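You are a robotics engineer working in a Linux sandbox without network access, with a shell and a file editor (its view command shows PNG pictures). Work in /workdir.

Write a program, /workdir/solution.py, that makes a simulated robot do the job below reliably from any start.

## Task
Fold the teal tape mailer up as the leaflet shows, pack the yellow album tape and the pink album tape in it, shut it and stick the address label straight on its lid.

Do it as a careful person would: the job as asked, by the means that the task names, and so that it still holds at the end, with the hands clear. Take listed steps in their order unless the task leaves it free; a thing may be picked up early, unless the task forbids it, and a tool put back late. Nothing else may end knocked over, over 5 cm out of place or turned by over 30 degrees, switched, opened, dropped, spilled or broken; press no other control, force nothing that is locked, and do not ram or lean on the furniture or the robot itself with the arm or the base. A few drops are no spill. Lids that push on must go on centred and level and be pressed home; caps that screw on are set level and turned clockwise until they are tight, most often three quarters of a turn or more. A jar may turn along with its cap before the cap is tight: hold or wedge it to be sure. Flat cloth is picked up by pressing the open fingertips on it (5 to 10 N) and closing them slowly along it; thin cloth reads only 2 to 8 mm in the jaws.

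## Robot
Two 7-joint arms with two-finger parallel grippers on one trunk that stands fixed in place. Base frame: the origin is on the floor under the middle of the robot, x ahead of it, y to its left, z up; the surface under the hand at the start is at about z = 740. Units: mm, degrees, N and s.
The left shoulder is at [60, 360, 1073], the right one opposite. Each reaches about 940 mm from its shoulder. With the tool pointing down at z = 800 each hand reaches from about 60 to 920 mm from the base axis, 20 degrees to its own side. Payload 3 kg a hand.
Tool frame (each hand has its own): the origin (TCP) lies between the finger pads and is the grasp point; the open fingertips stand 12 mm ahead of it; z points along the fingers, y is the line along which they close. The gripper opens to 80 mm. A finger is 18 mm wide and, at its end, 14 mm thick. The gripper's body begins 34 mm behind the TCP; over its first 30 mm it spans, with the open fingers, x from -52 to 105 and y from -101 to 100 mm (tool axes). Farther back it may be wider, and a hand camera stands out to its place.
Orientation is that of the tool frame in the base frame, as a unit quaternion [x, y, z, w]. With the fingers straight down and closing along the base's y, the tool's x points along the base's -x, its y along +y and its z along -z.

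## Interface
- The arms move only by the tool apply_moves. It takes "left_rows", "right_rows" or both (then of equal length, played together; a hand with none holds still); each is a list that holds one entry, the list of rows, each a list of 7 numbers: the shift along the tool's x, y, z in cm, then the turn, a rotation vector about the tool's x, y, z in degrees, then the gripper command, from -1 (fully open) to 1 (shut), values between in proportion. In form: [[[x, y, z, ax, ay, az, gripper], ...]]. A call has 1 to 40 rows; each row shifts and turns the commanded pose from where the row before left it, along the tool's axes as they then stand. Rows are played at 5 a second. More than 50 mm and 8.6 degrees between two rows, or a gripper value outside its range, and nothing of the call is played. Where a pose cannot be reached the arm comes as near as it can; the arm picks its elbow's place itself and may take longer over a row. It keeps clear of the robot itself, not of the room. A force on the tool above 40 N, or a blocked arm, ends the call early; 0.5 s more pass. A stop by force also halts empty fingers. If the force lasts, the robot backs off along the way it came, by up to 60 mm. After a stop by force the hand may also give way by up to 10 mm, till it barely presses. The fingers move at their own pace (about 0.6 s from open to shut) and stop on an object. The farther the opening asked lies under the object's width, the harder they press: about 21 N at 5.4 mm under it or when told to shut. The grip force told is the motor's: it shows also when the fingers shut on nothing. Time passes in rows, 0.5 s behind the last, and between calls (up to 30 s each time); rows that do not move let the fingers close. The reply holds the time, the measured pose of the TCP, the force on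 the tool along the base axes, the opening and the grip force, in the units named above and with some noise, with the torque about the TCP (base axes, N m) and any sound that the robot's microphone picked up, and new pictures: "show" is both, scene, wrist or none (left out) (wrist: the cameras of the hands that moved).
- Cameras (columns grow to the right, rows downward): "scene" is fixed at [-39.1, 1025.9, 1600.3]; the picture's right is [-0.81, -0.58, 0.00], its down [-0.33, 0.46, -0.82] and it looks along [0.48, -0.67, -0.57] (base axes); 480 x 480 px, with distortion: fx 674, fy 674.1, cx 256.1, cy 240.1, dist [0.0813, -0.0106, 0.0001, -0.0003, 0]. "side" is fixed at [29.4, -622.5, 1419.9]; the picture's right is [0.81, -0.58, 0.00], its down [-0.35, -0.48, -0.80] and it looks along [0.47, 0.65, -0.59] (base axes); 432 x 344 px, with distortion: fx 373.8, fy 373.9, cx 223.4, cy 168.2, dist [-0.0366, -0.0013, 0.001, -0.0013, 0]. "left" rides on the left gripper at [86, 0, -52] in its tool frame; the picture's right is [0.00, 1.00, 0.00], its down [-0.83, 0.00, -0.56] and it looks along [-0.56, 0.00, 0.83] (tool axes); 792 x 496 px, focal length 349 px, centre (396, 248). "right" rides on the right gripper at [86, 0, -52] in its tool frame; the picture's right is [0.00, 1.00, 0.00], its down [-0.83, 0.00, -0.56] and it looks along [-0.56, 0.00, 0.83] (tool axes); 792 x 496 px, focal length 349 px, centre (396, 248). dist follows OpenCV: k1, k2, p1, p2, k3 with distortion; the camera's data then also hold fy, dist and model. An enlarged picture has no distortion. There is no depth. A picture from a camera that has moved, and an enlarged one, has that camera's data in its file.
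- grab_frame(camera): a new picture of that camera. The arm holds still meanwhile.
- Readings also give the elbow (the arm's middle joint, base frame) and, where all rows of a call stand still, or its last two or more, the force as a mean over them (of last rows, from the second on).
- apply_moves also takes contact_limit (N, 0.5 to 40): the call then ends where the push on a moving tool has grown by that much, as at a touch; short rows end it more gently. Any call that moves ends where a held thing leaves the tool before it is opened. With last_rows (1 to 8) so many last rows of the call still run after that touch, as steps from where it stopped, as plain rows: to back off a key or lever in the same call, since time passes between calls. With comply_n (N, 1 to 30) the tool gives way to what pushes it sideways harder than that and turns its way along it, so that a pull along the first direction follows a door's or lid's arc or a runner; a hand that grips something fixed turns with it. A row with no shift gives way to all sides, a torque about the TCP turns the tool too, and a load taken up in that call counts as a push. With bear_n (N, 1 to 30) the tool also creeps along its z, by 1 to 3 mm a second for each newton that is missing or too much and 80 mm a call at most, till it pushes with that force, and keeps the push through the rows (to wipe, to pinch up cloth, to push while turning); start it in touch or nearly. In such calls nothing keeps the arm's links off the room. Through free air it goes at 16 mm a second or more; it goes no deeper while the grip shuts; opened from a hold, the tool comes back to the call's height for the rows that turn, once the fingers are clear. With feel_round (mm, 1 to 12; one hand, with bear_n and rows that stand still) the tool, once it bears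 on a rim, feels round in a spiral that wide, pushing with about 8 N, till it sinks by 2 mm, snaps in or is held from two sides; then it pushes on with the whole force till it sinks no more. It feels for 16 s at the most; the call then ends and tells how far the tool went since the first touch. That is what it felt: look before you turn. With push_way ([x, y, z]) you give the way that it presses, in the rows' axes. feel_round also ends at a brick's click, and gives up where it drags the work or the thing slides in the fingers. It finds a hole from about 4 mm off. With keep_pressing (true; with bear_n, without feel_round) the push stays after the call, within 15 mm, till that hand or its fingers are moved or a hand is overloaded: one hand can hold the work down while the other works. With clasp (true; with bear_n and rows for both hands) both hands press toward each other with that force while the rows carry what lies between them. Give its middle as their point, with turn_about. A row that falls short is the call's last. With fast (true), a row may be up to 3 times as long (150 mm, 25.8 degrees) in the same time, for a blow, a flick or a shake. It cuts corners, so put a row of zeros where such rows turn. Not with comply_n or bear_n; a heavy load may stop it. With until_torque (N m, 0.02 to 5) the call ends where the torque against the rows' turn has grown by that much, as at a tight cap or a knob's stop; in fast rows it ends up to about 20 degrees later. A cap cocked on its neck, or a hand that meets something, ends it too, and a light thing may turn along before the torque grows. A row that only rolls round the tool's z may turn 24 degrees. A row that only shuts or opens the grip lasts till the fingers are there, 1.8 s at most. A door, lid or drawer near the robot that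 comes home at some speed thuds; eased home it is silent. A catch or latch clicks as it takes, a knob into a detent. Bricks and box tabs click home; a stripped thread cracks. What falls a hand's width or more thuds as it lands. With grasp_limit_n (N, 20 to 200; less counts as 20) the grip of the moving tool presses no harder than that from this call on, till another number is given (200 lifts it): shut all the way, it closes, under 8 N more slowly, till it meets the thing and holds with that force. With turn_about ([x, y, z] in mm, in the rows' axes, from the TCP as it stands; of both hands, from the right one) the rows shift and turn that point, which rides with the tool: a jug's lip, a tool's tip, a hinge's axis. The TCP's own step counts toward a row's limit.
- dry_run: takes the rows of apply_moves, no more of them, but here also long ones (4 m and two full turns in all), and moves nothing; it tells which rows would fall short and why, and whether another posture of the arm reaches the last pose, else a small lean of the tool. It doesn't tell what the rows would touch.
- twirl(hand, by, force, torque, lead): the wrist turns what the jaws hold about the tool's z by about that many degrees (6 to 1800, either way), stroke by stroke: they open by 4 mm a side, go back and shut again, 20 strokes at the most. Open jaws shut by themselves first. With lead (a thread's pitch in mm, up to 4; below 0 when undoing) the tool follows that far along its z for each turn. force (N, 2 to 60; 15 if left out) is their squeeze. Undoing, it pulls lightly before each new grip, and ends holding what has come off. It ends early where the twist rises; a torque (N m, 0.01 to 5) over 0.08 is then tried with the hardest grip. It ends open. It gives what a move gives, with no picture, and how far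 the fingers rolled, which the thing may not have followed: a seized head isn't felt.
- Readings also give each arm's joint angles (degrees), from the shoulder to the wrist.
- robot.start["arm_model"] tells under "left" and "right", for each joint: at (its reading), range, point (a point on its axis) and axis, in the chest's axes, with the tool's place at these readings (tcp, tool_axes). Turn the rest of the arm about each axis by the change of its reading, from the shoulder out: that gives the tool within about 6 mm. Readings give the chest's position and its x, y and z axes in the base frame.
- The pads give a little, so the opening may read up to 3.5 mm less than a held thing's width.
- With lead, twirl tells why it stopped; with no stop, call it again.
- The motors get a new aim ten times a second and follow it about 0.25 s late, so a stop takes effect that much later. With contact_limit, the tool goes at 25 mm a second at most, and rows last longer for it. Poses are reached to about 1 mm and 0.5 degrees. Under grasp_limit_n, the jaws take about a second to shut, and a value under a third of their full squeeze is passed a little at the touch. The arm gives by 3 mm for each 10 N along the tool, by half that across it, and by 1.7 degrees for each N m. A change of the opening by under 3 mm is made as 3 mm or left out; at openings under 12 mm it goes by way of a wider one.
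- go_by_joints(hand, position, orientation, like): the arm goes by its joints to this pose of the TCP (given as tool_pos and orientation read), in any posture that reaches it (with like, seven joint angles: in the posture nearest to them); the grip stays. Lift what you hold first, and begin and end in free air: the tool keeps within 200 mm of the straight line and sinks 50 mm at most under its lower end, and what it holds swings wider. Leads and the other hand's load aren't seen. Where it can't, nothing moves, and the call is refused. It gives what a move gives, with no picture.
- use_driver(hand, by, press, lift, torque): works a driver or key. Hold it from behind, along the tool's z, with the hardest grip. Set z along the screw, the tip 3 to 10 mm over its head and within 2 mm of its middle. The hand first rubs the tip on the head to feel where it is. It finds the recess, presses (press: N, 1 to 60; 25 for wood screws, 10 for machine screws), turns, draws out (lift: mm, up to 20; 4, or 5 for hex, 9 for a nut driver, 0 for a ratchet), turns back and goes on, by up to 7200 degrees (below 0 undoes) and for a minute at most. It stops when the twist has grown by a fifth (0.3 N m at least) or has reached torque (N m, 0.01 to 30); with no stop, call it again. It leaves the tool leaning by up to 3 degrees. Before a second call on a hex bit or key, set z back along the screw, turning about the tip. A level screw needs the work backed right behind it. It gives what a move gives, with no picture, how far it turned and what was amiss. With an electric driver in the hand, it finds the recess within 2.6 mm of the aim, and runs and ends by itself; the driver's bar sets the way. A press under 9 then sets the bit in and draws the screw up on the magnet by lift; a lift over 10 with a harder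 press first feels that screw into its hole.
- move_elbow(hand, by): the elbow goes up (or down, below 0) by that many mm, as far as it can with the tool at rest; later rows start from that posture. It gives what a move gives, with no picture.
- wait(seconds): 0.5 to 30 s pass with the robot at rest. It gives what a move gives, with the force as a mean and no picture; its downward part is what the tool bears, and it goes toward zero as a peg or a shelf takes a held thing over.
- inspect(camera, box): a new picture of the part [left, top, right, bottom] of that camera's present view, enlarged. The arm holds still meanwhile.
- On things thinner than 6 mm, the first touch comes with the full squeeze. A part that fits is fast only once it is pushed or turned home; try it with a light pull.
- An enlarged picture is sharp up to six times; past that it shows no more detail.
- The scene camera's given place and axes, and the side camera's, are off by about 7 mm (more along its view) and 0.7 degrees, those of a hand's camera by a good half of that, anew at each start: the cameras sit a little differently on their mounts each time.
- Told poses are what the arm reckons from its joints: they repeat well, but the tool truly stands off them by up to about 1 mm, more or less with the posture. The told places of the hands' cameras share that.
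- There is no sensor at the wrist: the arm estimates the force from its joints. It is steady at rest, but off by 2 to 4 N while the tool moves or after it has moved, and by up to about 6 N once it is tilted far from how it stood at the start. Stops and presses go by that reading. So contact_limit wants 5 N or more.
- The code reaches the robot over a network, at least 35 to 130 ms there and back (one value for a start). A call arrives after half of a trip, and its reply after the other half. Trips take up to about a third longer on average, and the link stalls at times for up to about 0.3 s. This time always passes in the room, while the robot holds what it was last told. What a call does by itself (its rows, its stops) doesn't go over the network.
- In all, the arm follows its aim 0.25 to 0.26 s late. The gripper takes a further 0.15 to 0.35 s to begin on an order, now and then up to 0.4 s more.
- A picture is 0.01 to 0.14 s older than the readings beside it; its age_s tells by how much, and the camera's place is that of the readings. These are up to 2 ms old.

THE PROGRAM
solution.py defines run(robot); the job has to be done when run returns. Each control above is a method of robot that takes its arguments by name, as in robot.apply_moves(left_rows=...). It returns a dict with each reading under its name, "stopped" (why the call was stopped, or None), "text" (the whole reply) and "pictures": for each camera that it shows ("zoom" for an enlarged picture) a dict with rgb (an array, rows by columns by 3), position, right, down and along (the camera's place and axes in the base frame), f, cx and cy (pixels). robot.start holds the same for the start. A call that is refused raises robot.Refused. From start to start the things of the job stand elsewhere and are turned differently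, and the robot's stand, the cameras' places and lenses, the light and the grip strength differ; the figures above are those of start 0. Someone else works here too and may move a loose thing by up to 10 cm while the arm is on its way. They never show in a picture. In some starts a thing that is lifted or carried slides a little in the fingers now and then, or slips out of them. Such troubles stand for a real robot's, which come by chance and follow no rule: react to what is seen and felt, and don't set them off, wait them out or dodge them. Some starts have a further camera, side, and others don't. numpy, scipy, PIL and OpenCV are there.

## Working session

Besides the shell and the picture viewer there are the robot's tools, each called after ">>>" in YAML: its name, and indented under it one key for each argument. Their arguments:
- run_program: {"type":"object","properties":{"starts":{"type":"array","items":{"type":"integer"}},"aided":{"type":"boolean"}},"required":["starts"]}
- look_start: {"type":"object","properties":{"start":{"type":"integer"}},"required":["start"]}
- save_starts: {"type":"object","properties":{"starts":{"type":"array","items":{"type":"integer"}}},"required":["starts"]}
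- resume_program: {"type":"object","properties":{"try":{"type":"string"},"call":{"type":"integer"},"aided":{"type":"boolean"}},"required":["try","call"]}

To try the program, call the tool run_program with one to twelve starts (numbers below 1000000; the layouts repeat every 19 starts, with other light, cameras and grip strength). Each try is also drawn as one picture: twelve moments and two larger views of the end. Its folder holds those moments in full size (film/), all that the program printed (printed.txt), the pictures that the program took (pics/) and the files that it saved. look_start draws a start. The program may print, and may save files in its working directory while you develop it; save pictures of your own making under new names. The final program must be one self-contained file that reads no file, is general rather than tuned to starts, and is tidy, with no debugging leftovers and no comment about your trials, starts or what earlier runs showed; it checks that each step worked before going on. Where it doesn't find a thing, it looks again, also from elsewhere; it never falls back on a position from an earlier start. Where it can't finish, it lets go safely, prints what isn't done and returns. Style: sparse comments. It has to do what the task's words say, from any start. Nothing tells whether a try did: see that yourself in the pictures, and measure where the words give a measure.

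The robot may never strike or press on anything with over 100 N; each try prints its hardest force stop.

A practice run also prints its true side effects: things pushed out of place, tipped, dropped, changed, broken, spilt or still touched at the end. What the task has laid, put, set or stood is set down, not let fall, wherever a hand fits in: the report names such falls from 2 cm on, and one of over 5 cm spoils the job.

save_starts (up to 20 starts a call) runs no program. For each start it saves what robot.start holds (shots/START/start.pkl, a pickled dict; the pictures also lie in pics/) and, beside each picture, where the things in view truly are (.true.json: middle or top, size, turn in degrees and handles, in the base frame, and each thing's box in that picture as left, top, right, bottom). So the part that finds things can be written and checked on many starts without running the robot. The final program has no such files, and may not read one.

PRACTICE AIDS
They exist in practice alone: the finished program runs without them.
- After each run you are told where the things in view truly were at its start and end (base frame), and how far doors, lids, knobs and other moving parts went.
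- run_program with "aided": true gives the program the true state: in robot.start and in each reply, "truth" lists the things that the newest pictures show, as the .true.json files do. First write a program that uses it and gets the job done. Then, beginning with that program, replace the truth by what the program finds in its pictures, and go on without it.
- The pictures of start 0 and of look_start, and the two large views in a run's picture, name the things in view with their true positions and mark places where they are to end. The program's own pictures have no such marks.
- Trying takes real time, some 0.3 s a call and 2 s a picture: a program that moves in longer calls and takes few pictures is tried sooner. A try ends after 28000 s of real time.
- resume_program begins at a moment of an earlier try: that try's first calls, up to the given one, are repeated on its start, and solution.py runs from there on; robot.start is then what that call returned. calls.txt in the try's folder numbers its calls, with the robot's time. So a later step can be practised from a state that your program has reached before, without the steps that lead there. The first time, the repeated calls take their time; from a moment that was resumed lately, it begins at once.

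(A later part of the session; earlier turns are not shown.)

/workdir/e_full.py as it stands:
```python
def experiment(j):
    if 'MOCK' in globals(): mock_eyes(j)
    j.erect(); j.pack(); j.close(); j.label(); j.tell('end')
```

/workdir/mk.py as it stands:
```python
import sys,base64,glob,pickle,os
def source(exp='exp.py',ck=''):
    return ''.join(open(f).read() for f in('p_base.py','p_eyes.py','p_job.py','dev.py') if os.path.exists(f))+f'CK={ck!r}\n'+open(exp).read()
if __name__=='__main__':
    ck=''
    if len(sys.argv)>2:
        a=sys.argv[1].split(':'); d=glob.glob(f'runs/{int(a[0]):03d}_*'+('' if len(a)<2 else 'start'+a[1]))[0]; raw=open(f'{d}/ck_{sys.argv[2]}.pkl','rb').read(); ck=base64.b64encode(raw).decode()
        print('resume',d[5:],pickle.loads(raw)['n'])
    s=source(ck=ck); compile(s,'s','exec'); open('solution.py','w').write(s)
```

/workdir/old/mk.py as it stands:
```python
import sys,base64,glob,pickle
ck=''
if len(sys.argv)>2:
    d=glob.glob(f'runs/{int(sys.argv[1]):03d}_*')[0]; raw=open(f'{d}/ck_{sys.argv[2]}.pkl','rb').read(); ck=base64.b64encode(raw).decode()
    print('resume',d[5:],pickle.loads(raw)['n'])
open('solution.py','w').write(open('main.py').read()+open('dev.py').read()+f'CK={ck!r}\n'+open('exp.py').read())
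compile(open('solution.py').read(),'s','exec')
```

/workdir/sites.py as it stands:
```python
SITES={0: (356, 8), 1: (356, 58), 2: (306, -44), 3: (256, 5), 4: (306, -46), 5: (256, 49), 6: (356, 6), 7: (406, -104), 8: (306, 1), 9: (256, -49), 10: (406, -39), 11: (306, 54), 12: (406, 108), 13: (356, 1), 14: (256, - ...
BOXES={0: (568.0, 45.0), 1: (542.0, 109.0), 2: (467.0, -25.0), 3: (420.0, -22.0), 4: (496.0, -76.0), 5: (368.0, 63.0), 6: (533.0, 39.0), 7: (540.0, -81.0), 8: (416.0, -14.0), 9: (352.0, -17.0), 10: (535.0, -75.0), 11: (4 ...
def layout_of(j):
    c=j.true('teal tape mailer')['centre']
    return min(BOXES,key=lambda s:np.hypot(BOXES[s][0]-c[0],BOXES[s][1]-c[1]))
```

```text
truly, at the end (base frame, mm): teal tape mailer middle [372.0, -44.0, 741.0], turned -90.0 degrees; teal tape mailer inside top [376.0, -44.0, 743.0], turned -90.0 degrees; address label middle [371.0, -63.0, 802.0], turned -90.0 degrees; teal tape mailer left wall top middle [371.0, 41.0, 803.0], turned to 82.0 degrees (shut 90.0, open 0.0); teal tape mailer left lid wing middle [372.0, 30.0, 778.0], turned to 97.4 degrees (shut 90.0, open 0.0); teal tape mailer left outer wall middle [371.0, 45.0, 772.0], turned to 89.6 degrees (shut 90.0, open 0.0); teal tape mailer left inner wall middle [371.0, 38.0, 773.0], turned to 97.3 degrees (shut 90.0, open 0.0); teal tape mailer left back ear middle [402.0, 42.0, 770.0], turned to 89.5 degrees (shut 90.0, open 0.0); teal tape mailer left front ear middle [339.0, 41.0, 771.0], turned to 89.5 degrees (shut 90.0, open 0.0); teal tape mailer lid middle [372.0, -44.0, 800.0], turned to 91.5 degrees (shut 90.0, open 0.0); teal tape mailer right wall top middle [372.0, -129.0, 803.0], turned to 87.3 degrees (shut 90.0, open 0.0); mailer leaflet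 middle [595.0, 274.0, 873.0], turned -88.0 degrees; label feeder middle [309.0, 294.0, 777.0], turned -69.0 degrees; teal tape mailer back wall middle [428.0, -43.0, 772.0], turned to 90.9 degrees (shut 90.0, open 0.0); tape holder middle [392.0, -470.0, 751.0], turned 135.0 degrees; teal tape mailer right outer wall middle [372.0, -132.0, 772.0], turned to 89.6 degrees (shut 90.0, open 0.0)
truly, parts that move: teal tape mailer left back ear turns from 90 (shut) to 0 (open) degrees: 0 at the start, 0 to 133.3 on the way, 89.5 at the end; teal tape mailer left outer wall turns from 90 (shut) to 0 (open) degrees: -0 at the start, -0.2 to 90.4 on the way, 89.6 at the end; teal tape mailer left wall top turns from 90 (shut) to 0 (open) degrees: 0 at the start, 0 to 99.1 on the way, 82 at the end; teal tape mailer left lid wing turns from 90 (shut) to 0 (open) degrees: 0 at the start, -5.3 to 172 on the way, 97.4 at the end; teal tape mailer left inner wall turns from 90 (shut) to 0 (open) degrees: 0 at the start, 0 to 114.8 on the way, 97.3 at the end; teal tape mailer back wall turns from 90 (shut) to 0 (open) degrees: -0 at the start, -0 to 136 on the way, 90.9 at the end; teal tape mailer lid turns from 90 (shut) to 0 (open) degrees: -0 at the start, -5.8 to 91.5 on the way, 91.5 at the end; teal tape mailer left front ear turns from 90 (shut) to 0 (open) degrees: -0 at the start, -2.7 to 151.2 on the way, 89.5 at the end
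The mailer is folded, packed, shut and labelled.

start 206: the program ran to its end; ended at 516 s after 218 calls; force stops 0; side effects: none; picture: runs/123_start206/film.png
truly, at the start (base frame, mm): teal tape mailer middle [447.0, 59.0, 741.0], turned -82.0 degrees; yellow album tape middle [433.0, -266.0, 783.0], turned 82.0 degrees; teal tape mailer inside top [451.0, 59.0, 743.0], turned -82.0 degrees; pink album tape middle [364.0, -256.0, 783.0], turned 82.0 degrees; address label middle [343.0, 410.0, 815.0], turned -93.0 degrees; mailer leaflet middle [661.0, 434.0, 873.0], turned -87.0 degrees; pickup leaflet middle [676.0, -320.0, 873.0], turned 90.0 degrees; label feeder middle [380.0, 408.0, 777.0], turned -93.0 degrees; teal tape mailer left lid wing middle [605.0, 181.0, 741.0], turned to 0.0 degrees (shut 90.0, open 0.0); teal tape mailer left back ear middle [517.0, 179.0, 741.0], turned to 0.0 degrees (shut 90.0, open 0.0); teal tape mailer right inner wall middle [472.0, -126.0, 741.0], turned to 0.0 degrees (shut 90.0, open 0.0); teal tape mailer left inner wall middle [422.0, 243.0, 741.0], turned to 0.0 degrees (shut 90.0, open 0.0); teal tape mailer left wall top middle [426.0, 210.0, 741.0], turned to 0.0 degrees (shut 90.0, open 0.0); teal tape mailer right wall top middle [467.0, -93.0, 741.0], turned to 0.0 degrees (shut 90.0, open 0.0); teal tape mailer right back ear middle [546.0, -39.0, 741.0], turned to 0.0 degrees (shut 90.0, open 0.0); teal tape mailer left outer wall middle [431.0, 177.0, 741.0], turned to -0.0 degrees (shut 90.0, open 0.0)
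truly, at the end (base frame, mm): teal tape mailer middle [418.0, 42.0, 741.0], turned -90.0 degrees; yellow album tape middle [436.0, 42.0, 751.0], turned 90.0 degrees; teal tape mailer inside top [422.0, 42.0, 743.0], turned -90.0 degrees; pink album tape middle [400.0, 48.0, 770.0], turned 90.0 degrees; address label middle [418.0, 23.0, 802.0], turned -90.0 degrees; teal tape mailer right wall top middle [418.0, -44.0, 803.0], turned to 85.9 degrees (shut 90.0, open 0.0); teal tape mailer left wall top middle [418.0, 127.0, 803.0], turned to 86.0 degrees (shut 90.0, open 0.0); label feeder middle [380.0, 408.0, 777.0], turned -93.0 degrees; teal tape mailer right outer wall middle [418.0, -47.0, 772.0], turned to 89.6 degrees (shut 90.0, open 0.0); teal tape mailer right lid wing middle [419.0, -32.0, 778.0], turned to 98.1 degrees (shut 90.0, open 0.0); teal tape mailer right inner wall middle [418.0, -40.0, 773.0], turned to 93.4 degrees (shut 90.0, open 0.0); teal tape mailer right front ear middle [386.0, -44.0, 771.0], turned to 89.5 degrees (shut 90.0, open 0.0); tape holder middle [399.0, -261.0, 751.0], turned 82.0 degrees; teal tape mailer right back ear middle [449.0, -44.0, 770.0], turned to 89.5 degrees (shut 90.0, open 0.0); teal tape mailer left outer wall middle [418.0, 130.0, 772.0], turned to 89.6 degrees (shut 90.0, open 0.0); teal tape mailer left lid wing middle [419.0, 115.0, 778.0], turned to 98.4 degrees (shut 90.0, open 0.0)
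truly, parts that move: teal tape mailer left lid wing turns from 90 (shut) to 0 (open) degrees: 0 at the start, -4.5 to 169.6 on the way, 98.4 at the end; teal tape mailer left back ear turns from 90 (shut) to 0 (open) degrees: 0 at the start, 0 to 132.1 on the way, 89.5 at the end; teal tape mailer right inner wall turns from 90 (shut) to 0 (open) degrees: 0 at the start, 0 to 120.1 on the way, 93.4 at the end; teal tape mailer left inner wall turns from 90 (shut) to 0 (open) degrees: 0 at the start, 0 to 114.9 on the way, 93.3 at the end; teal tape mailer left wall top turns from 90 (shut) to 0 (open) degrees: 0 at the start, 0 to 99.1 on the way, 86 at the end; teal tape mailer right wall top turns from 90 (shut) to 0 (open) degrees: 0 at the start, 0 to 86.1 on the way, 85.9 at the end; teal tape mailer right back ear turns from 90 (shut) to 0 (open) degrees: 0 at the start, -0.1 to 131.1 on the way, 89.5 at the end; teal tape mailer left outer wall turns from 90 (shut) to 0 (open) degrees: -0 at the start, -0.1 to 90.4 on the way, 89.6 at the end
The mailer is folded, packed, shut and labelled.

start 207: the program ran to its end; ended at 515 s after 250 calls; force stops 0; side effects: none; picture: runs/123_start207/film.png
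truly, at the start (base frame, mm): teal tape mailer middle [496.0, 36.0, 741.0], turned -82.0 degrees; yellow album tape middle [452.0, -258.0, 783.0], turned -153.0 degrees; teal tape mailer inside top [500.0, 36.0, 743.0], turned -82.0 degrees; pink album tape middle [484.0, -320.0, 783.0], turned -153.0 degrees; address label middle [428.0, 400.0, 815.0], turned -96.0 degrees; pickup leaflet middle [726.0, -320.0, 873.0], turned 90.0 degrees; mailer leaflet middle [708.0, 422.0, 873.0], turned -85.0 degrees; power tube middle [535.0, -457.0, 794.0], turned -90.0 degrees; tape holder middle [468.0, -289.0, 751.0], turned -153.0 degrees; teal tape mailer right inner wall middle [521.0, -149.0, 741.0], turned to 0.0 degrees (shut 90.0, open 0.0); preamp tube middle [470.0, -457.0, 780.0], turned -90.0 degrees; teal tape mailer right wall top middle [516.0, -116.0, 741.0], turned to 0.0 degrees (shut 90.0, open 0.0); teal tape mailer left lid wing middle [654.0, 158.0, 741.0], turned to 0.0 degrees (shut 90.0, open 0.0); teal tape mailer left back ear middle [566.0, 156.0, 741.0], turned to 0.0 degrees (shut 90.0, open 0.0); rectifier tube middle [535.0, -515.0, 788.0], turned -90.0 degrees; label feeder middle [466.0, 396.0, 777.0], turned -96.0 degrees
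truly, at the end (base frame, mm): teal tape mailer middle [439.0, 22.0, 741.0], turned -90.0 degrees; yellow album tape middle [443.0, 22.0, 751.0], turned -88.0 degrees; teal tape mailer inside top [443.0, 22.0, 743.0], turned -90.0 degrees; pink album tape middle [458.0, 23.0, 768.0], turned -89.0 degrees; address label middle [439.0, 3.0, 802.0], turned -90.0 degrees; teal tape mailer right wall top middle [439.0, -63.0, 803.0], turned to 80.3 degrees (shut 90.0, open 0.0); label feeder middle [466.0, 396.0, 777.0], turned -96.0 degrees; teal tape mailer left wall top middle [438.0, 107.0, 803.0], turned to 82.8 degrees (shut 90.0, open 0.0); teal tape mailer right outer wall middle [439.0, -66.0, 772.0], turned to 89.6 degrees (shut 90.0, open 0.0); teal tape mailer right front ear middle [407.0, -63.0, 771.0], turned to 89.5 degrees (shut 90.0, open 0.0); teal tape mailer right lid wing middle [440.0, -52.0, 778.0], turned to 97.8 degrees (shut 90.0, open 0.0); teal tape mailer right inner wall middle [439.0, -59.0, 774.0], turned to 98.9 degrees (shut 90.0, open 0.0); teal tape mailer right back ear middle [470.0, -63.0, 770.0], turned to 89.5 degrees (shut 90.0, open 0.0); teal tape mailer lid middle [439.0, 22.0, 800.0], turned to 91.5 degrees (shut 90.0, open 0.0); tape holder middle [468.0, -289.0, 751.0], turned -153.0 degrees; teal tape mailer left outer wall middle [438.0, 111.0, 772.0], turned to 89.6 degrees (shut 90.0, open 0.0)
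truly, parts that move: teal tape mailer right inner wall turns from 90 (shut) to 0 (open) degrees: 0 at the start, 0 to 120.3 on the way, 98.9 at the end; teal tape mailer right wall top turns from 90 (shut) to 0 (open) degrees: 0 at the start, 0 to 80.5 on the way, 80.3 at the end; teal tape mailer left lid wing turns from 90 (shut) to 0 (open) degrees: 0 at the start, -4 to 169.4 on the way, 98.2 at the end; teal tape mailer left back ear turns from 90 (shut) to 0 (open) degrees: 0 at the start, 0 to 133.9 on the way, 89.5 at the end; teal tape mailer left inner wall turns from 90 (shut) to 0 (open) degrees: 0 at the start, 0 to 119.1 on the way, 96.5 at the end; teal tape mailer left wall top turns from 90 (shut) to 0 (open) degrees: 0 at the start, 0 to 99.1 on the way, 82.8 at the end; teal tape mailer left front ear turns from 90 (shut) to 0 (open) degrees: -0 at the start, -2 to 154.3 on the way, 89.5 at the end; teal tape mailer left outer wall turns from 90 (shut) to 0 (open) degrees: -0 at the start, -0 to 90.4 on the way, 89.6 at the end
The mailer is folded, packed, shut and labelled.

start 208: the program ran to its end; ended at 510 s after 222 calls; force stops 0; side effects: none; picture: runs/123_start208/film.png
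truly, at the start (base frame, mm): teal tape mailer middle [437.0, -33.0, 741.0], turned -88.0 degrees; yellow album tape middle [592.0, -350.0, 783.0], turned 69.0 degrees; teal tape mailer inside top [441.0, -33.0, 743.0], turned -88.0 degrees; pink album tape middle [527.0, -325.0, 783.0], turned 69.0 degrees; address label middle [462.0, 344.0, 815.0], turned -112.0 degrees; tape holder middle [560.0, -337.0, 751.0], turned 69.0 degrees; pickup leaflet middle [776.0, -370.0, 873.0], turned 90.0 degrees; power tube middle [585.0, -507.0, 794.0], turned -90.0 degrees; preamp tube middle [520.0, -507.0, 780.0], turned -90.0 degrees; teal tape mailer left back ear middle [518.0, 80.0, 741.0], turned to 0.0 degrees (shut 90.0, open 0.0); teal tape mailer left lid wing middle [606.0, 74.0, 741.0], turned to 0.0 degrees (shut 90.0, open 0.0); rectifier tube middle [585.0, -565.0, 788.0], turned -90.0 degrees; teal tape mailer right inner wall middle [445.0, -219.0, 741.0], turned to 0.0 degrees (shut 90.0, open 0.0); teal tape mailer left wall top middle [430.0, 120.0, 741.0], turned to 0.0 degrees (shut 90.0, open 0.0); teal tape mailer left outer wall middle [432.0, 86.0, 741.0], turned to -0.0 degrees (shut 90.0, open 0.0); teal tape mailer right back ear middle [527.0, -139.0, 741.0], turned to 0.0 degrees (shut 90.0, open 0.0)
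truly, at the end (base frame, mm): teal tape mailer middle [438.0, 4.0, 741.0], turned -90.0 degrees; yellow album tape middle [438.0, 5.0, 751.0], turned 90.0 degrees; teal tape mailer inside top [442.0, 4.0, 743.0], turned -90.0 degrees; pink album tape middle [439.0, 3.0, 768.0], turned 91.0 degrees; address label middle [438.0, -16.0, 803.0], turned -90.0 degrees; teal tape mailer left wall top middle [438.0, 89.0, 803.0], turned to 82.7 degrees (shut 90.0, open 0.0); teal tape mailer right wall top middle [438.0, -81.0, 803.0], turned to 87.7 degrees (shut 90.0, open 0.0); label feeder middle [497.0, 329.0, 777.0], turned -112.0 degrees; teal tape mailer left outer wall middle [438.0, 92.0, 772.0], turned to 89.6 degrees (shut 90.0, open 0.0); teal tape mailer left front ear middle [406.0, 89.0, 771.0], turned to 89.5 degrees (shut 90.0, open 0.0); teal tape mailer right outer wall middle [438.0, -85.0, 772.0], turned to 89.6 degrees (shut 90.0, open 0.0); teal tape mailer right front ear middle [406.0, -81.0, 771.0], turned to 89.5 degrees (shut 90.0, open 0.0); teal tape mailer left lid wing middle [439.0, 78.0, 778.0], turned to 98.5 degrees (shut 90.0, open 0.0); teal tape mailer left inner wall middle [438.0, 85.0, 773.0], turned to 96.6 degrees (shut 90.0, open 0.0); teal tape mailer right lid wing middle [439.0, -70.0, 778.0], turned to 97.3 degrees (shut 90.0, open 0.0); teal tape mailer right inner wall middle [438.0, -77.0, 773.0], turned to 91.6 degrees (shut 90.0, open 0.0)
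truly, parts that move: teal tape mailer left back ear turns from 90 (shut) to 0 (open) degrees: 0 at the start, 0 to 131.4 on the way, 89.5 at the end; teal tape mailer left lid wing turns from 90 (shut) to 0 (open) degrees: 0 at the start, -3.9 to 169.6 on the way, 98.5 at the end; teal tape mailer right inner wall turns from 90 (shut) to 0 (open) degrees: 0 at the start, 0 to 120.8 on the way, 91.6 at the end; teal tape mailer left wall top turns from 90 (shut) to 0 (open) degrees: 0 at the start, 0 to 99 on the way, 82.7 at the end; teal tape mailer left outer wall turns from 90 (shut) to 0 (open) degrees: -0 at the start, -0.2 to 90.4 on the way, 89.6 at the end; teal tape mailer right back ear turns from 90 (shut) to 0 (open) degrees: 0 at the start, -0.2 to 132.1 on the way, 89.5 at the end; teal tape mailer left inner wall turns from 90 (shut) to 0 (open) degrees: 0 at the start, 0 to 119.3 on the way, 96.6 at the end; teal tape mailer back wall turns from 90 (shut) to 0 (open) degrees: -0 at the start, -0 to 136.4 on the way, 90.9 at the end
The mailer is folded, packed, shut and labelled.

start 209: the program ran to its end; ended at 518 s after 222 calls; force stops 0; side effects: none; picture: runs/123_start209/film.png
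truly, at the start (base frame, mm): teal tape mailer middle [568.0, 45.0, 741.0], turned -91.0 degrees; yellow album tape middle [468.0, -349.0, 783.0], turned -136.0 degrees; teal tape mailer inside top [572.0, 45.0, 743.0], turned -91.0 degrees; pink album tape middle [516.0, -400.0, 783.0], turned -136.0 degrees; address label middle [470.0, 382.0, 815.0], turned -85.0 degrees; mailer leaflet middle [766.0, 390.0, 873.0], turned -88.0 degrees; teal tape mailer left inner wall middle [573.0, 231.0, 741.0], turned to 0.0 degrees (shut 90.0, open 0.0); teal tape mailer left wall top middle [572.0, 198.0, 741.0], turned to 0.0 degrees (shut 90.0, open 0.0); label feeder middle [508.0, 385.0, 777.0], turned -85.0 degrees; teal tape mailer left outer wall middle [571.0, 164.0, 741.0], turned to -0.0 degrees (shut 90.0, open 0.0); teal tape mailer left back ear middle [657.0, 153.0, 741.0], turned to 0.0 degrees (shut 90.0, open 0.0); pickup leaflet middle [776.0, -370.0, 873.0], turned 90.0 degrees; teal tape mailer left lid wing middle [744.0, 140.0, 741.0], turned to 0.0 degrees (shut 90.0, open 0.0); teal tape mailer left front ear middle [485.0, 156.0, 741.0], turned to -0.0 degrees (shut 90.0, open 0.0); power tube middle [585.0, -507.0, 794.0], turned -90.0 degrees; tape holder middle [492.0, -375.0, 751.0], turned -136.0 degrees
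truly, at the end (base frame, mm): teal tape mailer middle [439.0, 4.0, 741.0], turned -90.0 degrees; yellow album tape middle [439.0, 4.0, 751.0], turned -91.0 degrees; teal tape mailer inside top [443.0, 4.0, 743.0], turned -90.0 degrees; pink album tape middle [453.0, 3.0, 768.0], turned -89.0 degrees; address label middle [439.0, -16.0, 802.0], turned -90.0 degrees; teal tape mailer left wall top middle [440.0, 89.0, 803.0], turned to 89.1 degrees (shut 90.0, open 0.0); teal tape mailer right wall top middle [439.0, -81.0, 803.0], turned to 88.0 degrees (shut 90.0, open 0.0); teal tape mailer left outer wall middle [440.0, 93.0, 772.0], turned to 89.5 degrees (shut 90.0, open 0.0); teal tape mailer left front ear middle [408.0, 89.0, 771.0], turned to 89.5 degrees (shut 90.0, open 0.0); teal tape mailer right outer wall middle [439.0, -84.0, 772.0], turned to 89.6 degrees (shut 90.0, open 0.0); teal tape mailer right front ear middle [407.0, -81.0, 771.0], turned to 89.5 degrees (shut 90.0, open 0.0); teal tape mailer left lid wing middle [441.0, 79.0, 778.0], turned to 96.2 degrees (shut 90.0, open 0.0); teal tape mailer right lid wing middle [440.0, -70.0, 778.0], turned to 97.7 degrees (shut 90.0, open 0.0); teal tape mailer left inner wall middle [440.0, 86.0, 773.0], turned to 90.2 degrees (shut 90.0, open 0.0); teal tape mailer right inner wall middle [439.0, -77.0, 773.0], turned to 91.3 degrees (shut 90.0, open 0.0); teal tape mailer left back ear middle [471.0, 89.0, 770.0], turned to 89.5 degrees (shut 90.0, open 0.0)
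truly, parts that move: teal tape mailer left inner wall turns from 90 (shut) to 0 (open) degrees: 0 at the start, 0 to 115.7 on the way, 90.2 at the end; teal tape mailer left wall top turns from 90 (shut) to 0 (open) degrees: 0 at the start, 0 to 99 on the way, 89.1 at the end; teal tape mailer left outer wall turns from 90 (shut) to 0 (open) degrees: -0 at the start, -0 to 90.4 on the way, 89.5 at the end; teal tape mailer left back ear turns from 90 (shut) to 0 (open) degrees: 0 at the start, 0 to 130.1 on the way, 89.5 at the end; teal tape mailer left lid wing turns from 90 (shut) to 0 (open) degrees: 0 at the start, -4.2 to 166 on the way, 96.2 at the end; teal tape mailer left front ear turns from 90 (shut) to 0 (open) degrees: -0 at the start, -1.9 to 153.1 on the way, 89.5 at the end; teal tape mailer right front ear turns from 90 (shut) to 0 (open) degrees: -0 at the start, -0 to 143 on the way, 89.5 at the end; teal tape mailer right inner wall turns from 90 (shut) to 0 (open) degrees: 0 at the start, 0 to 120.6 on the way, 91.3 at the end
The mailer is folded, packed, shut and labelled.

start 210: the program ran to its end; ended at 500 s after 211 calls; force stops 0; side effects: none; picture: runs/123_start210/film.png
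truly, at the start (base frame, mm): teal tape mailer middle [542.0, 109.0, 741.0], turned -102.0 degrees; yellow album tape middle [508.0, -342.0, 783.0], turned -42.0 degrees; teal tape mailer inside top [546.0, 108.0, 743.0], turned -102.0 degrees; pink album tape middle [555.0, -289.0, 783.0], turned -42.0 degrees; address label middle [562.0, 399.0, 815.0], turned -76.0 degrees; teal tape mailer left wall top middle [573.0, 259.0, 741.0], turned to 0.0 degrees (shut 90.0, open 0.0); teal tape mailer left outer wall middle [566.0, 226.0, 741.0], turned to -0.0 degrees (shut 90.0, open 0.0); teal tape mailer left inner wall middle [579.0, 291.0, 741.0], turned to 0.0 degrees (shut 90.0, open 0.0); teal tape mailer left back ear middle [648.0, 199.0, 741.0], turned to 0.0 degrees (shut 90.0, open 0.0); label feeder middle [599.0, 407.0, 777.0], turned -76.0 degrees; teal tape mailer left front ear middle [480.0, 234.0, 741.0], turned to -0.0 degrees (shut 90.0, open 0.0); tape holder middle [531.0, -316.0, 751.0], turned -42.0 degrees; teal tape mailer back wall middle [627.0, 91.0, 741.0], turned to -0.0 degrees (shut 90.0, open 0.0); teal tape mailer left lid wing middle [732.0, 172.0, 741.0], turned to 0.0 degrees (shut 90.0, open 0.0); teal tape mailer front wall middle [457.0, 127.0, 741.0], turned to 0.0 degrees (shut 90.0, open 0.0); teal tape mailer right inner wall middle [504.0, -73.0, 741.0], turned to 0.0 degrees (shut 90.0, open 0.0)
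truly, at the end (base frame, mm): teal tape mailer middle [441.0, 23.0, 741.0], turned -90.0 degrees; yellow album tape middle [447.0, 22.0, 751.0], turned -89.0 degrees; teal tape mailer inside top [445.0, 23.0, 743.0], turned -90.0 degrees; pink album tape middle [445.0, 22.0, 768.0], turned -89.0 degrees; address label middle [438.0, 2.0, 802.0], turned -89.0 degrees; teal tape mailer right wall top middle [442.0, -63.0, 803.0], turned to 80.2 degrees (shut 90.0, open 0.0); teal tape mailer left wall top middle [440.0, 108.0, 803.0], turned to 86.8 degrees (shut 90.0, open 0.0); teal tape mailer right front ear middle [410.0, -63.0, 771.0], turned to 89.5 degrees (shut 90.0, open 0.0); teal tape mailer right outer wall middle [442.0, -66.0, 772.0], turned to 89.6 degrees (shut 90.0, open 0.0); teal tape mailer right lid wing middle [442.0, -52.0, 778.0], turned to 96.6 degrees (shut 90.0, open 0.0); teal tape mailer right inner wall middle [442.0, -59.0, 774.0], turned to 99.1 degrees (shut 90.0, open 0.0); teal tape mailer right back ear middle [473.0, -62.0, 770.0], turned to 89.5 degrees (shut 90.0, open 0.0); teal tape mailer lid middle [441.0, 23.0, 800.0], turned to 91.5 degrees (shut 90.0, open 0.0); teal tape mailer left outer wall middle [440.0, 111.0, 772.0], turned to 89.6 degrees (shut 90.0, open 0.0); teal tape mailer left front ear middle [408.0, 107.0, 771.0], turned to 89.5 degrees (shut 90.0, open 0.0); teal tape mailer left lid wing middle [441.0, 96.0, 778.0], turned to 97.9 degrees (shut 90.0, open 0.0)
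truly, parts that move: teal tape mailer left wall top turns from 90 (shut) to 0 (open) degrees: 0 at the start, 0 to 99 on the way, 86.8 at the end; teal tape mailer left outer wall turns from 90 (shut) to 0 (open) degrees: -0 at the start, -0 to 90.4 on the way, 89.6 at the end; teal tape mailer left inner wall turns from 90 (shut) to 0 (open) degrees: 0 at the start, 0 to 116 on the way, 92.5 at the end; teal tape mailer left back ear turns from 90 (shut) to 0 (open) degrees: 0 at the start, -0.1 to 133.4 on the way, 89.5 at the end; teal tape mailer left front ear turns from 90 (shut) to 0 (open) degrees: -0 at the start, -1.8 to 152.2 on the way, 89.5 at the end; teal tape mailer back wall turns from 90 (shut) to 0 (open) degrees: -0 at the start, -0 to 136.4 on the way, 90.9 at the end; teal tape mailer left lid wing turns from 90 (shut) to 0 (open) degrees: 0 at the start, -3.1 to 168.7 on the way, 97.9 at the end; teal tape mailer front wall turns from 90 (shut) to 0 (open) degrees: 0 at the start, -31.2 to 92.4 on the way, 89.3 at the end
The mailer is folded, packed, shut and labelled.

start 211: the program ran to its end; ended at 495 s after 214 calls; force stops 1, the hardest at 40 N; side effects: none; picture: runs/123_start211/film.png
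truly, at the start (base frame, mm): teal tape mailer middle [467.0, -25.0, 741.0], turned -100.0 degrees; yellow album tape middle [525.0, -407.0, 783.0], turned 100.0 degrees; teal tape mailer inside top [471.0, -25.0, 743.0], turned -100.0 degrees; pink album tape middle [456.0, -419.0, 783.0], turned 100.0 degrees; address label middle [462.0, 330.0, 815.0], turned -60.0 degrees; tape holder middle [490.0, -413.0, 751.0], turned 100.0 degrees; teal tape mailer right inner wall middle [435.0, -208.0, 741.0], turned to 0.0 degrees (shut 90.0, open 0.0); mailer leaflet middle [711.0, 331.0, 873.0], turned -90.0 degrees; teal tape mailer left back ear middle [570.0, 69.0, 741.0], turned to 0.0 degrees (shut 90.0, open 0.0); teal tape mailer left inner wall middle [498.0, 159.0, 741.0], turned to 0.0 degrees (shut 90.0, open 0.0); power tube middle [535.0, -557.0, 794.0], turned -90.0 degrees; preamp tube middle [470.0, -557.0, 780.0], turned -90.0 degrees; teal tape mailer right wall top middle [441.0, -175.0, 741.0], turned to 0.0 degrees (shut 90.0, open 0.0); teal tape mailer left wall top middle [493.0, 126.0, 741.0], turned to 0.0 degrees (shut 90.0, open 0.0); teal tape mailer left outer wall middle [487.0, 93.0, 741.0], turned to -0.0 degrees (shut 90.0, open 0.0); teal tape mailer left lid wing middle [654.0, 44.0, 741.0], turned to 0.0 degrees (shut 90.0, open 0.0)
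truly, at the end (base frame, mm): teal tape mailer middle [439.0, -44.0, 741.0], turned -90.0 degrees; yellow album tape middle [444.0, -45.0, 751.0], turned 90.0 degrees; teal tape mailer inside top [443.0, -44.0, 743.0], turned -90.0 degrees; pink album tape middle [436.0, -44.0, 768.0], turned 89.0 degrees; address label middle [440.0, -63.0, 802.0], turned -90.0 degrees; teal tape mailer left wall top middle [439.0, 41.0, 803.0], turned to 82.2 degrees (shut 90.0, open 0.0); teal tape mailer right wall top middle [439.0, -130.0, 803.0], turned to 83.4 degrees (shut 90.0, open 0.0); teal tape mailer left outer wall middle [439.0, 44.0, 772.0], turned to 89.6 degrees (shut 90.0, open 0.0); teal tape mailer left front ear middle [407.0, 41.0, 771.0], turned to 89.5 degrees (shut 90.0, open 0.0); teal tape mailer right outer wall middle [439.0, -133.0, 772.0], turned to 89.6 degrees (shut 90.0, open 0.0); teal tape mailer right front ear middle [407.0, -130.0, 771.0], turned to 89.5 degrees (shut 90.0, open 0.0); teal tape mailer left lid wing middle [440.0, 29.0, 778.0], turned to 97.9 degrees (shut 90.0, open 0.0); teal tape mailer left inner wall middle [439.0, 37.0, 773.0], turned to 97.1 degrees (shut 90.0, open 0.0); teal tape mailer right lid wing middle [440.0, -119.0, 778.0], turned to 97.5 degrees (shut 90.0, open 0.0); teal tape mailer right inner wall middle [439.0, -126.0, 773.0], turned to 95.8 degrees (shut 90.0, open 0.0); teal tape mailer left back ear middle [470.0, 41.0, 770.0], turned to 89.5 degrees (shut 90.0, open 0.0)
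truly, parts that move: teal tape mailer right inner wall turns from 90 (shut) to 0 (open) degrees: 0 at the start, 0 to 120.9 on the way, 95.8 at the end; teal tape mailer left back ear turns from 90 (shut) to 0 (open) degrees: 0 at the start, 0 to 129.2 on the way, 89.5 at the end; teal tape mailer left inner wall turns from 90 (shut) to 0 (open) degrees: 0 at the start, 0 to 118.3 on the way, 97.1 at the end; teal tape mailer right wall top turns from 90 (shut) to 0 (open) degrees: 0 at the start, 0 to 83.6 on the way, 83.4 at the end; teal tape mailer left wall top turns from 90 (shut) to 0 (open) degrees: 0 at the start, 0 to 99.1 on the way, 82.2 at the end; teal tape mailer left outer wall turns from 90 (shut) to 0 (open) degrees: -0 at the start, -0 to 90.4 on the way, 89.6 at the end; teal tape mailer left lid wing turns from 90 (shut) to 0 (open) degrees: 0 at the start, -4.7 to 168.5 on the way, 97.9 at the end; teal tape mailer right outer wall turns from 90 (shut) to 0 (open) degrees: -0 at the start, -1 to 100.7 on the way, 89.6 at the end
The mailer is folded, packed, shut and labelled.
```

View /workdir/runs/123_start200/film.png

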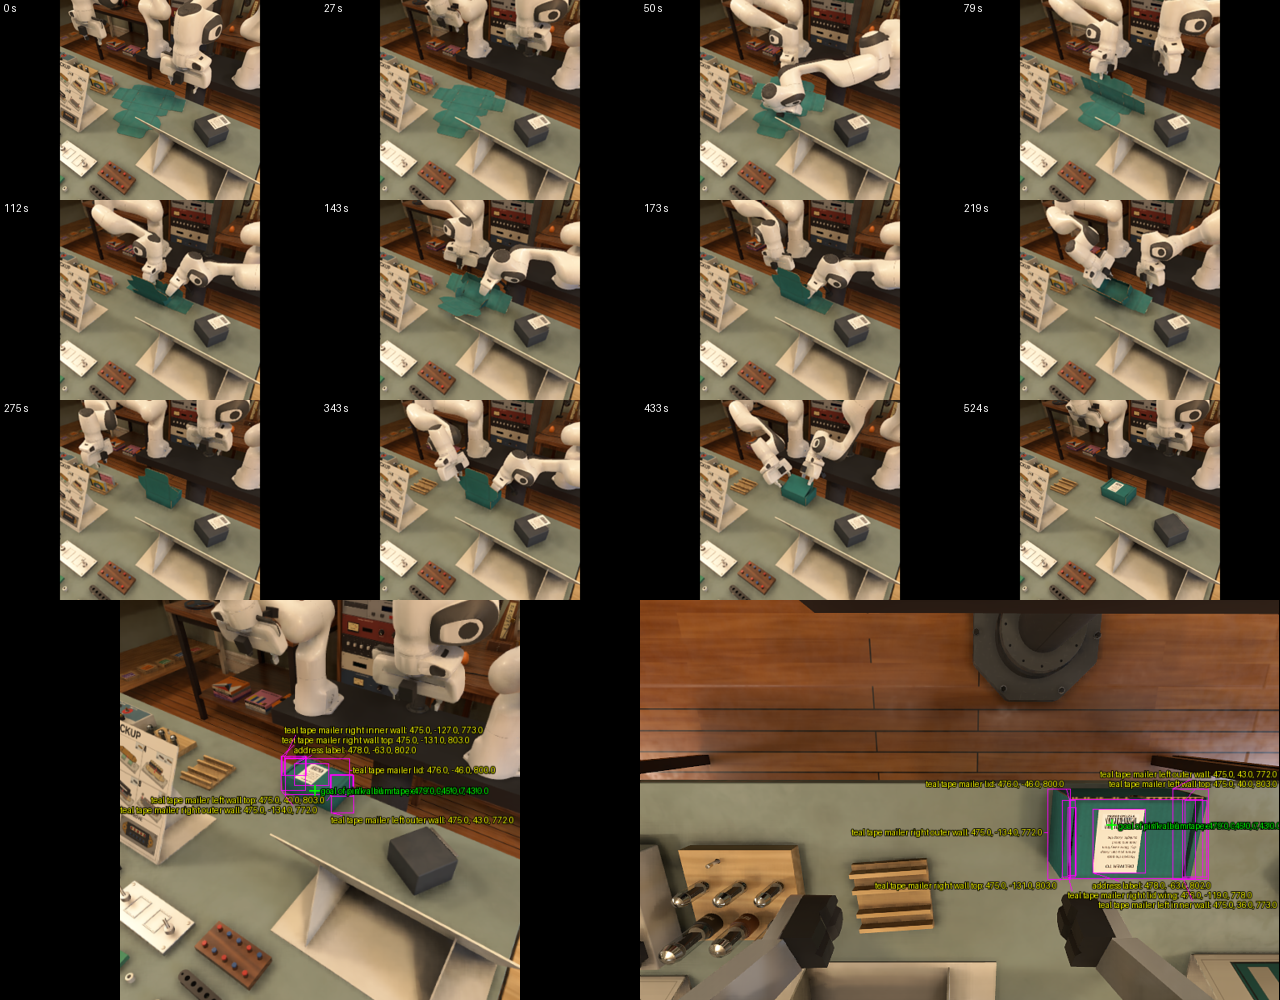

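```bash
cd /workdir; ls runs/123_start211 runs/123_start211/film; head -c 900 runs/123_start211/calls.txt; echo; grep -n -i 'stop' runs/123_start211/calls.txt | cut -c1-260; for s in 203 207; do echo $s; grep -n -i 'click' runs/123_start$s/calls.txt | cut -c1-200; done
```

```text
runs/123_start211:
calls.txt
film
film.png
pics
printed.txt
solution.py

runs/123_start211/film:
00_0s.png
01_24s.png
02_47s.png
03_77s.png
04_103s.png
05_134s.png
06_172s.png
07_215s.png
08_269s.png
09_338s.png
10_422s.png
11_495s.png
1 1.4 s apply_moves
2 3.0 s apply_moves
3 7.6 s go_by_joints
4 11.9 s go_by_joints
5 11.9 s grab_frame
6 12.0 s grab_frame
7 13.1 s apply_moves
8 13.9 s go_by_joints
9 14.9 s go_by_joints
10 15.0 s grab_frame
11 15.1 s grab_frame
12 18.5 s apply_moves
13 18.6 s grab_frame
14 18.7 s grab_frame
15 22.1 s apply_moves
16 22.9 s go_by_joints
17 24.1 s go_by_joints
18 26.2 s grab_frame
19 26.3 s grab_frame
20 29.5 s apply_moves
21 29.6 s grab_frame
22 29.6 s grab_frame
23 32.8 s apply_moves
24 36.0 s apply_moves
25 39.1 s apply_moves
26 41.7 s wait
27 43.9 s apply_moves
28 47.3 s apply_moves
29 49.9 s apply_moves
30 51.7 s apply_moves
31 54.2 s apply_moves
32 56.2 s apply_moves
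33 57.8 s apply_moves
34 61.5 s apply_moves
35 65.3 s apply_moves
36 69.2 s apply_moves
37 71.8 s apply_moves
38 77.4 s wait
39 81.7 s apply_moves
40 81.8 s grab_frame
41 83.3 s apply_moves
42 86.2 s apply_moves
43 88.0
203
207
```

```bash
cd /workdir; ls runs/123_start200/pics | grep png | tr '\n' ' '; echo; cat > t_end.py <<'E'
import sys,glob,cv2,numpy as np,json,os,re
run=sys.argv[1]; tiles=[]
for d in sorted(glob.glob(f'runs/{run}_start*')):
    R=sorted(glob.glob(d+'/pics/*_right.png'))
    # picture after packing: the one before the long gap in call numbers that is the closing
    nums=[int(os.path.basename(f).split('_')[0]) for f in R]
    print(d,nums)
E
python3 t_end.py 123 | head -3; sed -n 100,140p runs/123_start200/calls.txt | tr '\n' ';'; cat runs/123_start200/pics/$(ls runs/123_start200/pics | grep right.json | tail -1) | head -c 600
```

```text
000_left.png 000_right.png 000_scene.png 000_side.png 007_left.png 008_right.png 012_left.png 013_right.png 016_left.png 017_right.png 022_left.png 023_right.png 025_left.png 026_right.png 033_left.png 034_right.png 059_left.png 136_right.png 137_left.png 138_right.png 139_left.png 140_right.png 143_right.png 149_left.png 150_right.png 157_right.png 158_right.png 159_left.png 160_right.png 161_left.png 162_right.png 165_right.png 171_left.png 172_right.png 179_right.png 180_left.png 181_right.png 222_left.png 223_right.png 224_left.png 225_right.png 226_left.png 227_right.png 229_left.png 230_right.png 238_left.png 250_right.png 263_left.png 264_right.png 265_left.png 266_right.png 
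runs/123_start200 [0, 8, 13, 17, 23, 26, 34, 136, 138, 140, 143, 150, 157, 158, 160, 162, 165, 172, 179, 181, 223, 225, 227, 230, 250, 264, 266]
runs/123_start201 [0, 7, 13, 17, 23, 27, 132, 134, 136, 139, 146, 153, 154, 156, 158, 160, 168, 175, 177, 220, 222, 224, 241, 256, 258]
runs/123_start202 [0, 7, 13, 17, 23, 27, 129, 131, 133, 136, 143, 150, 151, 153, 155, 157, 165, 172, 174, 217, 219, 221, 238, 252, 254]
100 257.7 s apply_moves;101 258.7 s go_by_joints;102 261.1 s apply_moves;103 265.2 s apply_moves;104 266.8 s apply_moves;105 268.1 s go_by_joints;106 268.3 s grab_frame;107 268.5 s grab_frame;108 268.6 s grab_frame;109 269.0 s grab_frame;110 269.2 s grab_frame;111 275.0 s apply_moves;112 275.1 s grab_frame;113 277.4 s apply_moves;114 279.8 s apply_moves;115 282.1 s apply_moves;116 283.9 s apply_moves;117 287.7 s apply_moves;118 287.8 s grab_frame;119 288.0 s grab_frame;120 289.9 s apply_moves;121 291.6 s apply_moves;122 295.5 s apply_moves;123 298.5 s apply_moves;124 299.5 s go_by_joints;125 299.7 s grab_frame;126 299.9 s grab_frame;127 300.0 s grab_frame;128 300.2 s grab_frame;129 300.5 s grab_frame;130 300.7 s grab_frame;131 305.6 s apply_moves;132 305.7 s grab_frame;133 307.6 s apply_moves;134 309.3 s apply_moves;135 311.5 s apply_moves;136 313.2 s apply_moves;137 317.0 s apply_moves;138 317.1 s grab_frame;139 317.3 s grab_frame;140 319.2 s apply_moves;{"position": [336.8, -280.3, 1154.7], "right": [-0.0044, 1.0, 0.0006], "down": [0.9696, 0.0041, 0.2448], "along": [0.2448, 0.0016, -0.9696], "f": 348.7, "cx": 396.0, "cy": 248.0, "age_s": 0.017}
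```

```bash
cd /workdir; cat > t_end.py <<'E'
import sys,glob,cv2,numpy as np,json,os
run=sys.argv[1]; tiles=[]
def crop(f,r=75):
    im=cv2.imread(f); b,g,rr=cv2.split(im.astype(float)); m=((g-rr)/(g+rr+20)>0.25).astype(np.uint8)
    m=cv2.morphologyEx(m,cv2.MORPH_CLOSE,np.ones((25,25)))
    n,l,st,c=cv2.connectedComponentsWithStats(m); k=1+st[1:,4].argmax(); x,y=st[k,0]+st[k,2]//2,st[k,1]+st[k,3]//2
    im=cv2.copyMakeBorder(im,200,200,200,200,0); return cv2.resize(im[y+200-r:y+200+r,x+200-r:x+200+r],(210,210),interpolation=cv2.INTER_CUBIC)
for d in sorted(glob.glob(f'runs/{run}_start*')):
    R=sorted(glob.glob(d+'/pics/*_right.png')); n=np.array([int(os.path.basename(f).split('_')[0]) for f in R])
    k=[i for i in range(len(n)-1) if n[i+1]-n[i]>35][-1]
    t=np.hstack([crop(R[k],135),crop(R[-1],110)]); cv2.putText(t,d[-3:],(4,16),0,0.55,(255,255,255),2); tiles.append(t)
while len(tiles)%3: tiles.append(tiles[0]*0)
cv2.imwrite(f'v/ends_{run}.png',np.vstack([np.hstack(tiles[i:i+3]) for i in range(0,len(tiles),3)]))
E
python3 t_end.py 123
```

```text
(no output)
```

View /workdir/v/ends_123.png

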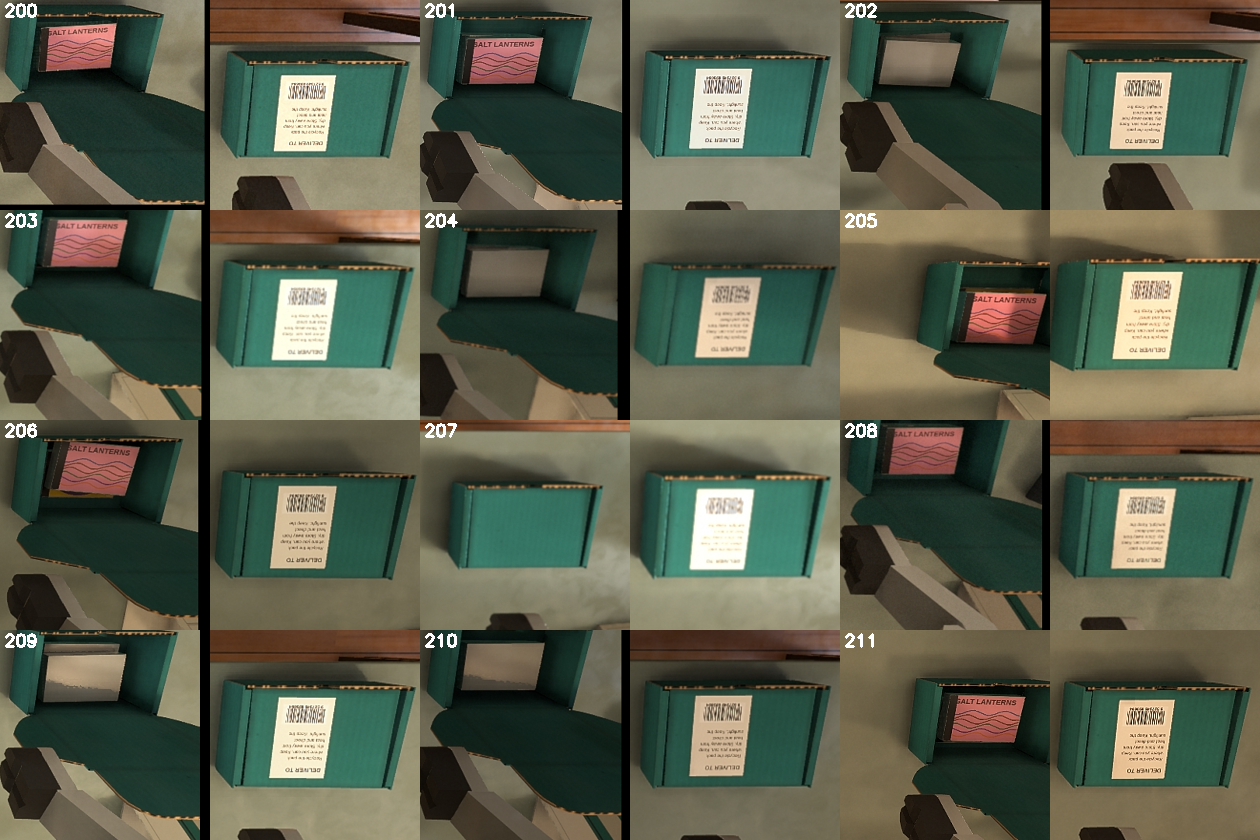

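```bash
cd /workdir; python3 - <<'E'
import glob,cv2,numpy as np,os
out=[]
for s in (200,205):
    R=sorted(glob.glob(f'runs/123_start{s}/pics/*_right.png')); n=[int(os.path.basename(f).split('_')[0]) for f in R]
    k=[i for i in range(len(n)-1) if n[i+1]-n[i]>35][-1]
    print(s,n[k-9:k+1])
    out.append(np.hstack([cv2.resize(cv2.imread(R[i]),(528,331)) for i in (k-6,k)]))
cv2.imwrite('v/two.png',np.vstack(out))
E
cp solution.py old/final_123.py; cat sites.py e_full.py > exp.py; python3 mk.py
```

```text
200 [143, 150, 157, 158, 160, 162, 165, 172, 179, 181]
205 [140, 148, 155, 156, 158, 160, 162, 170, 177, 179]
```

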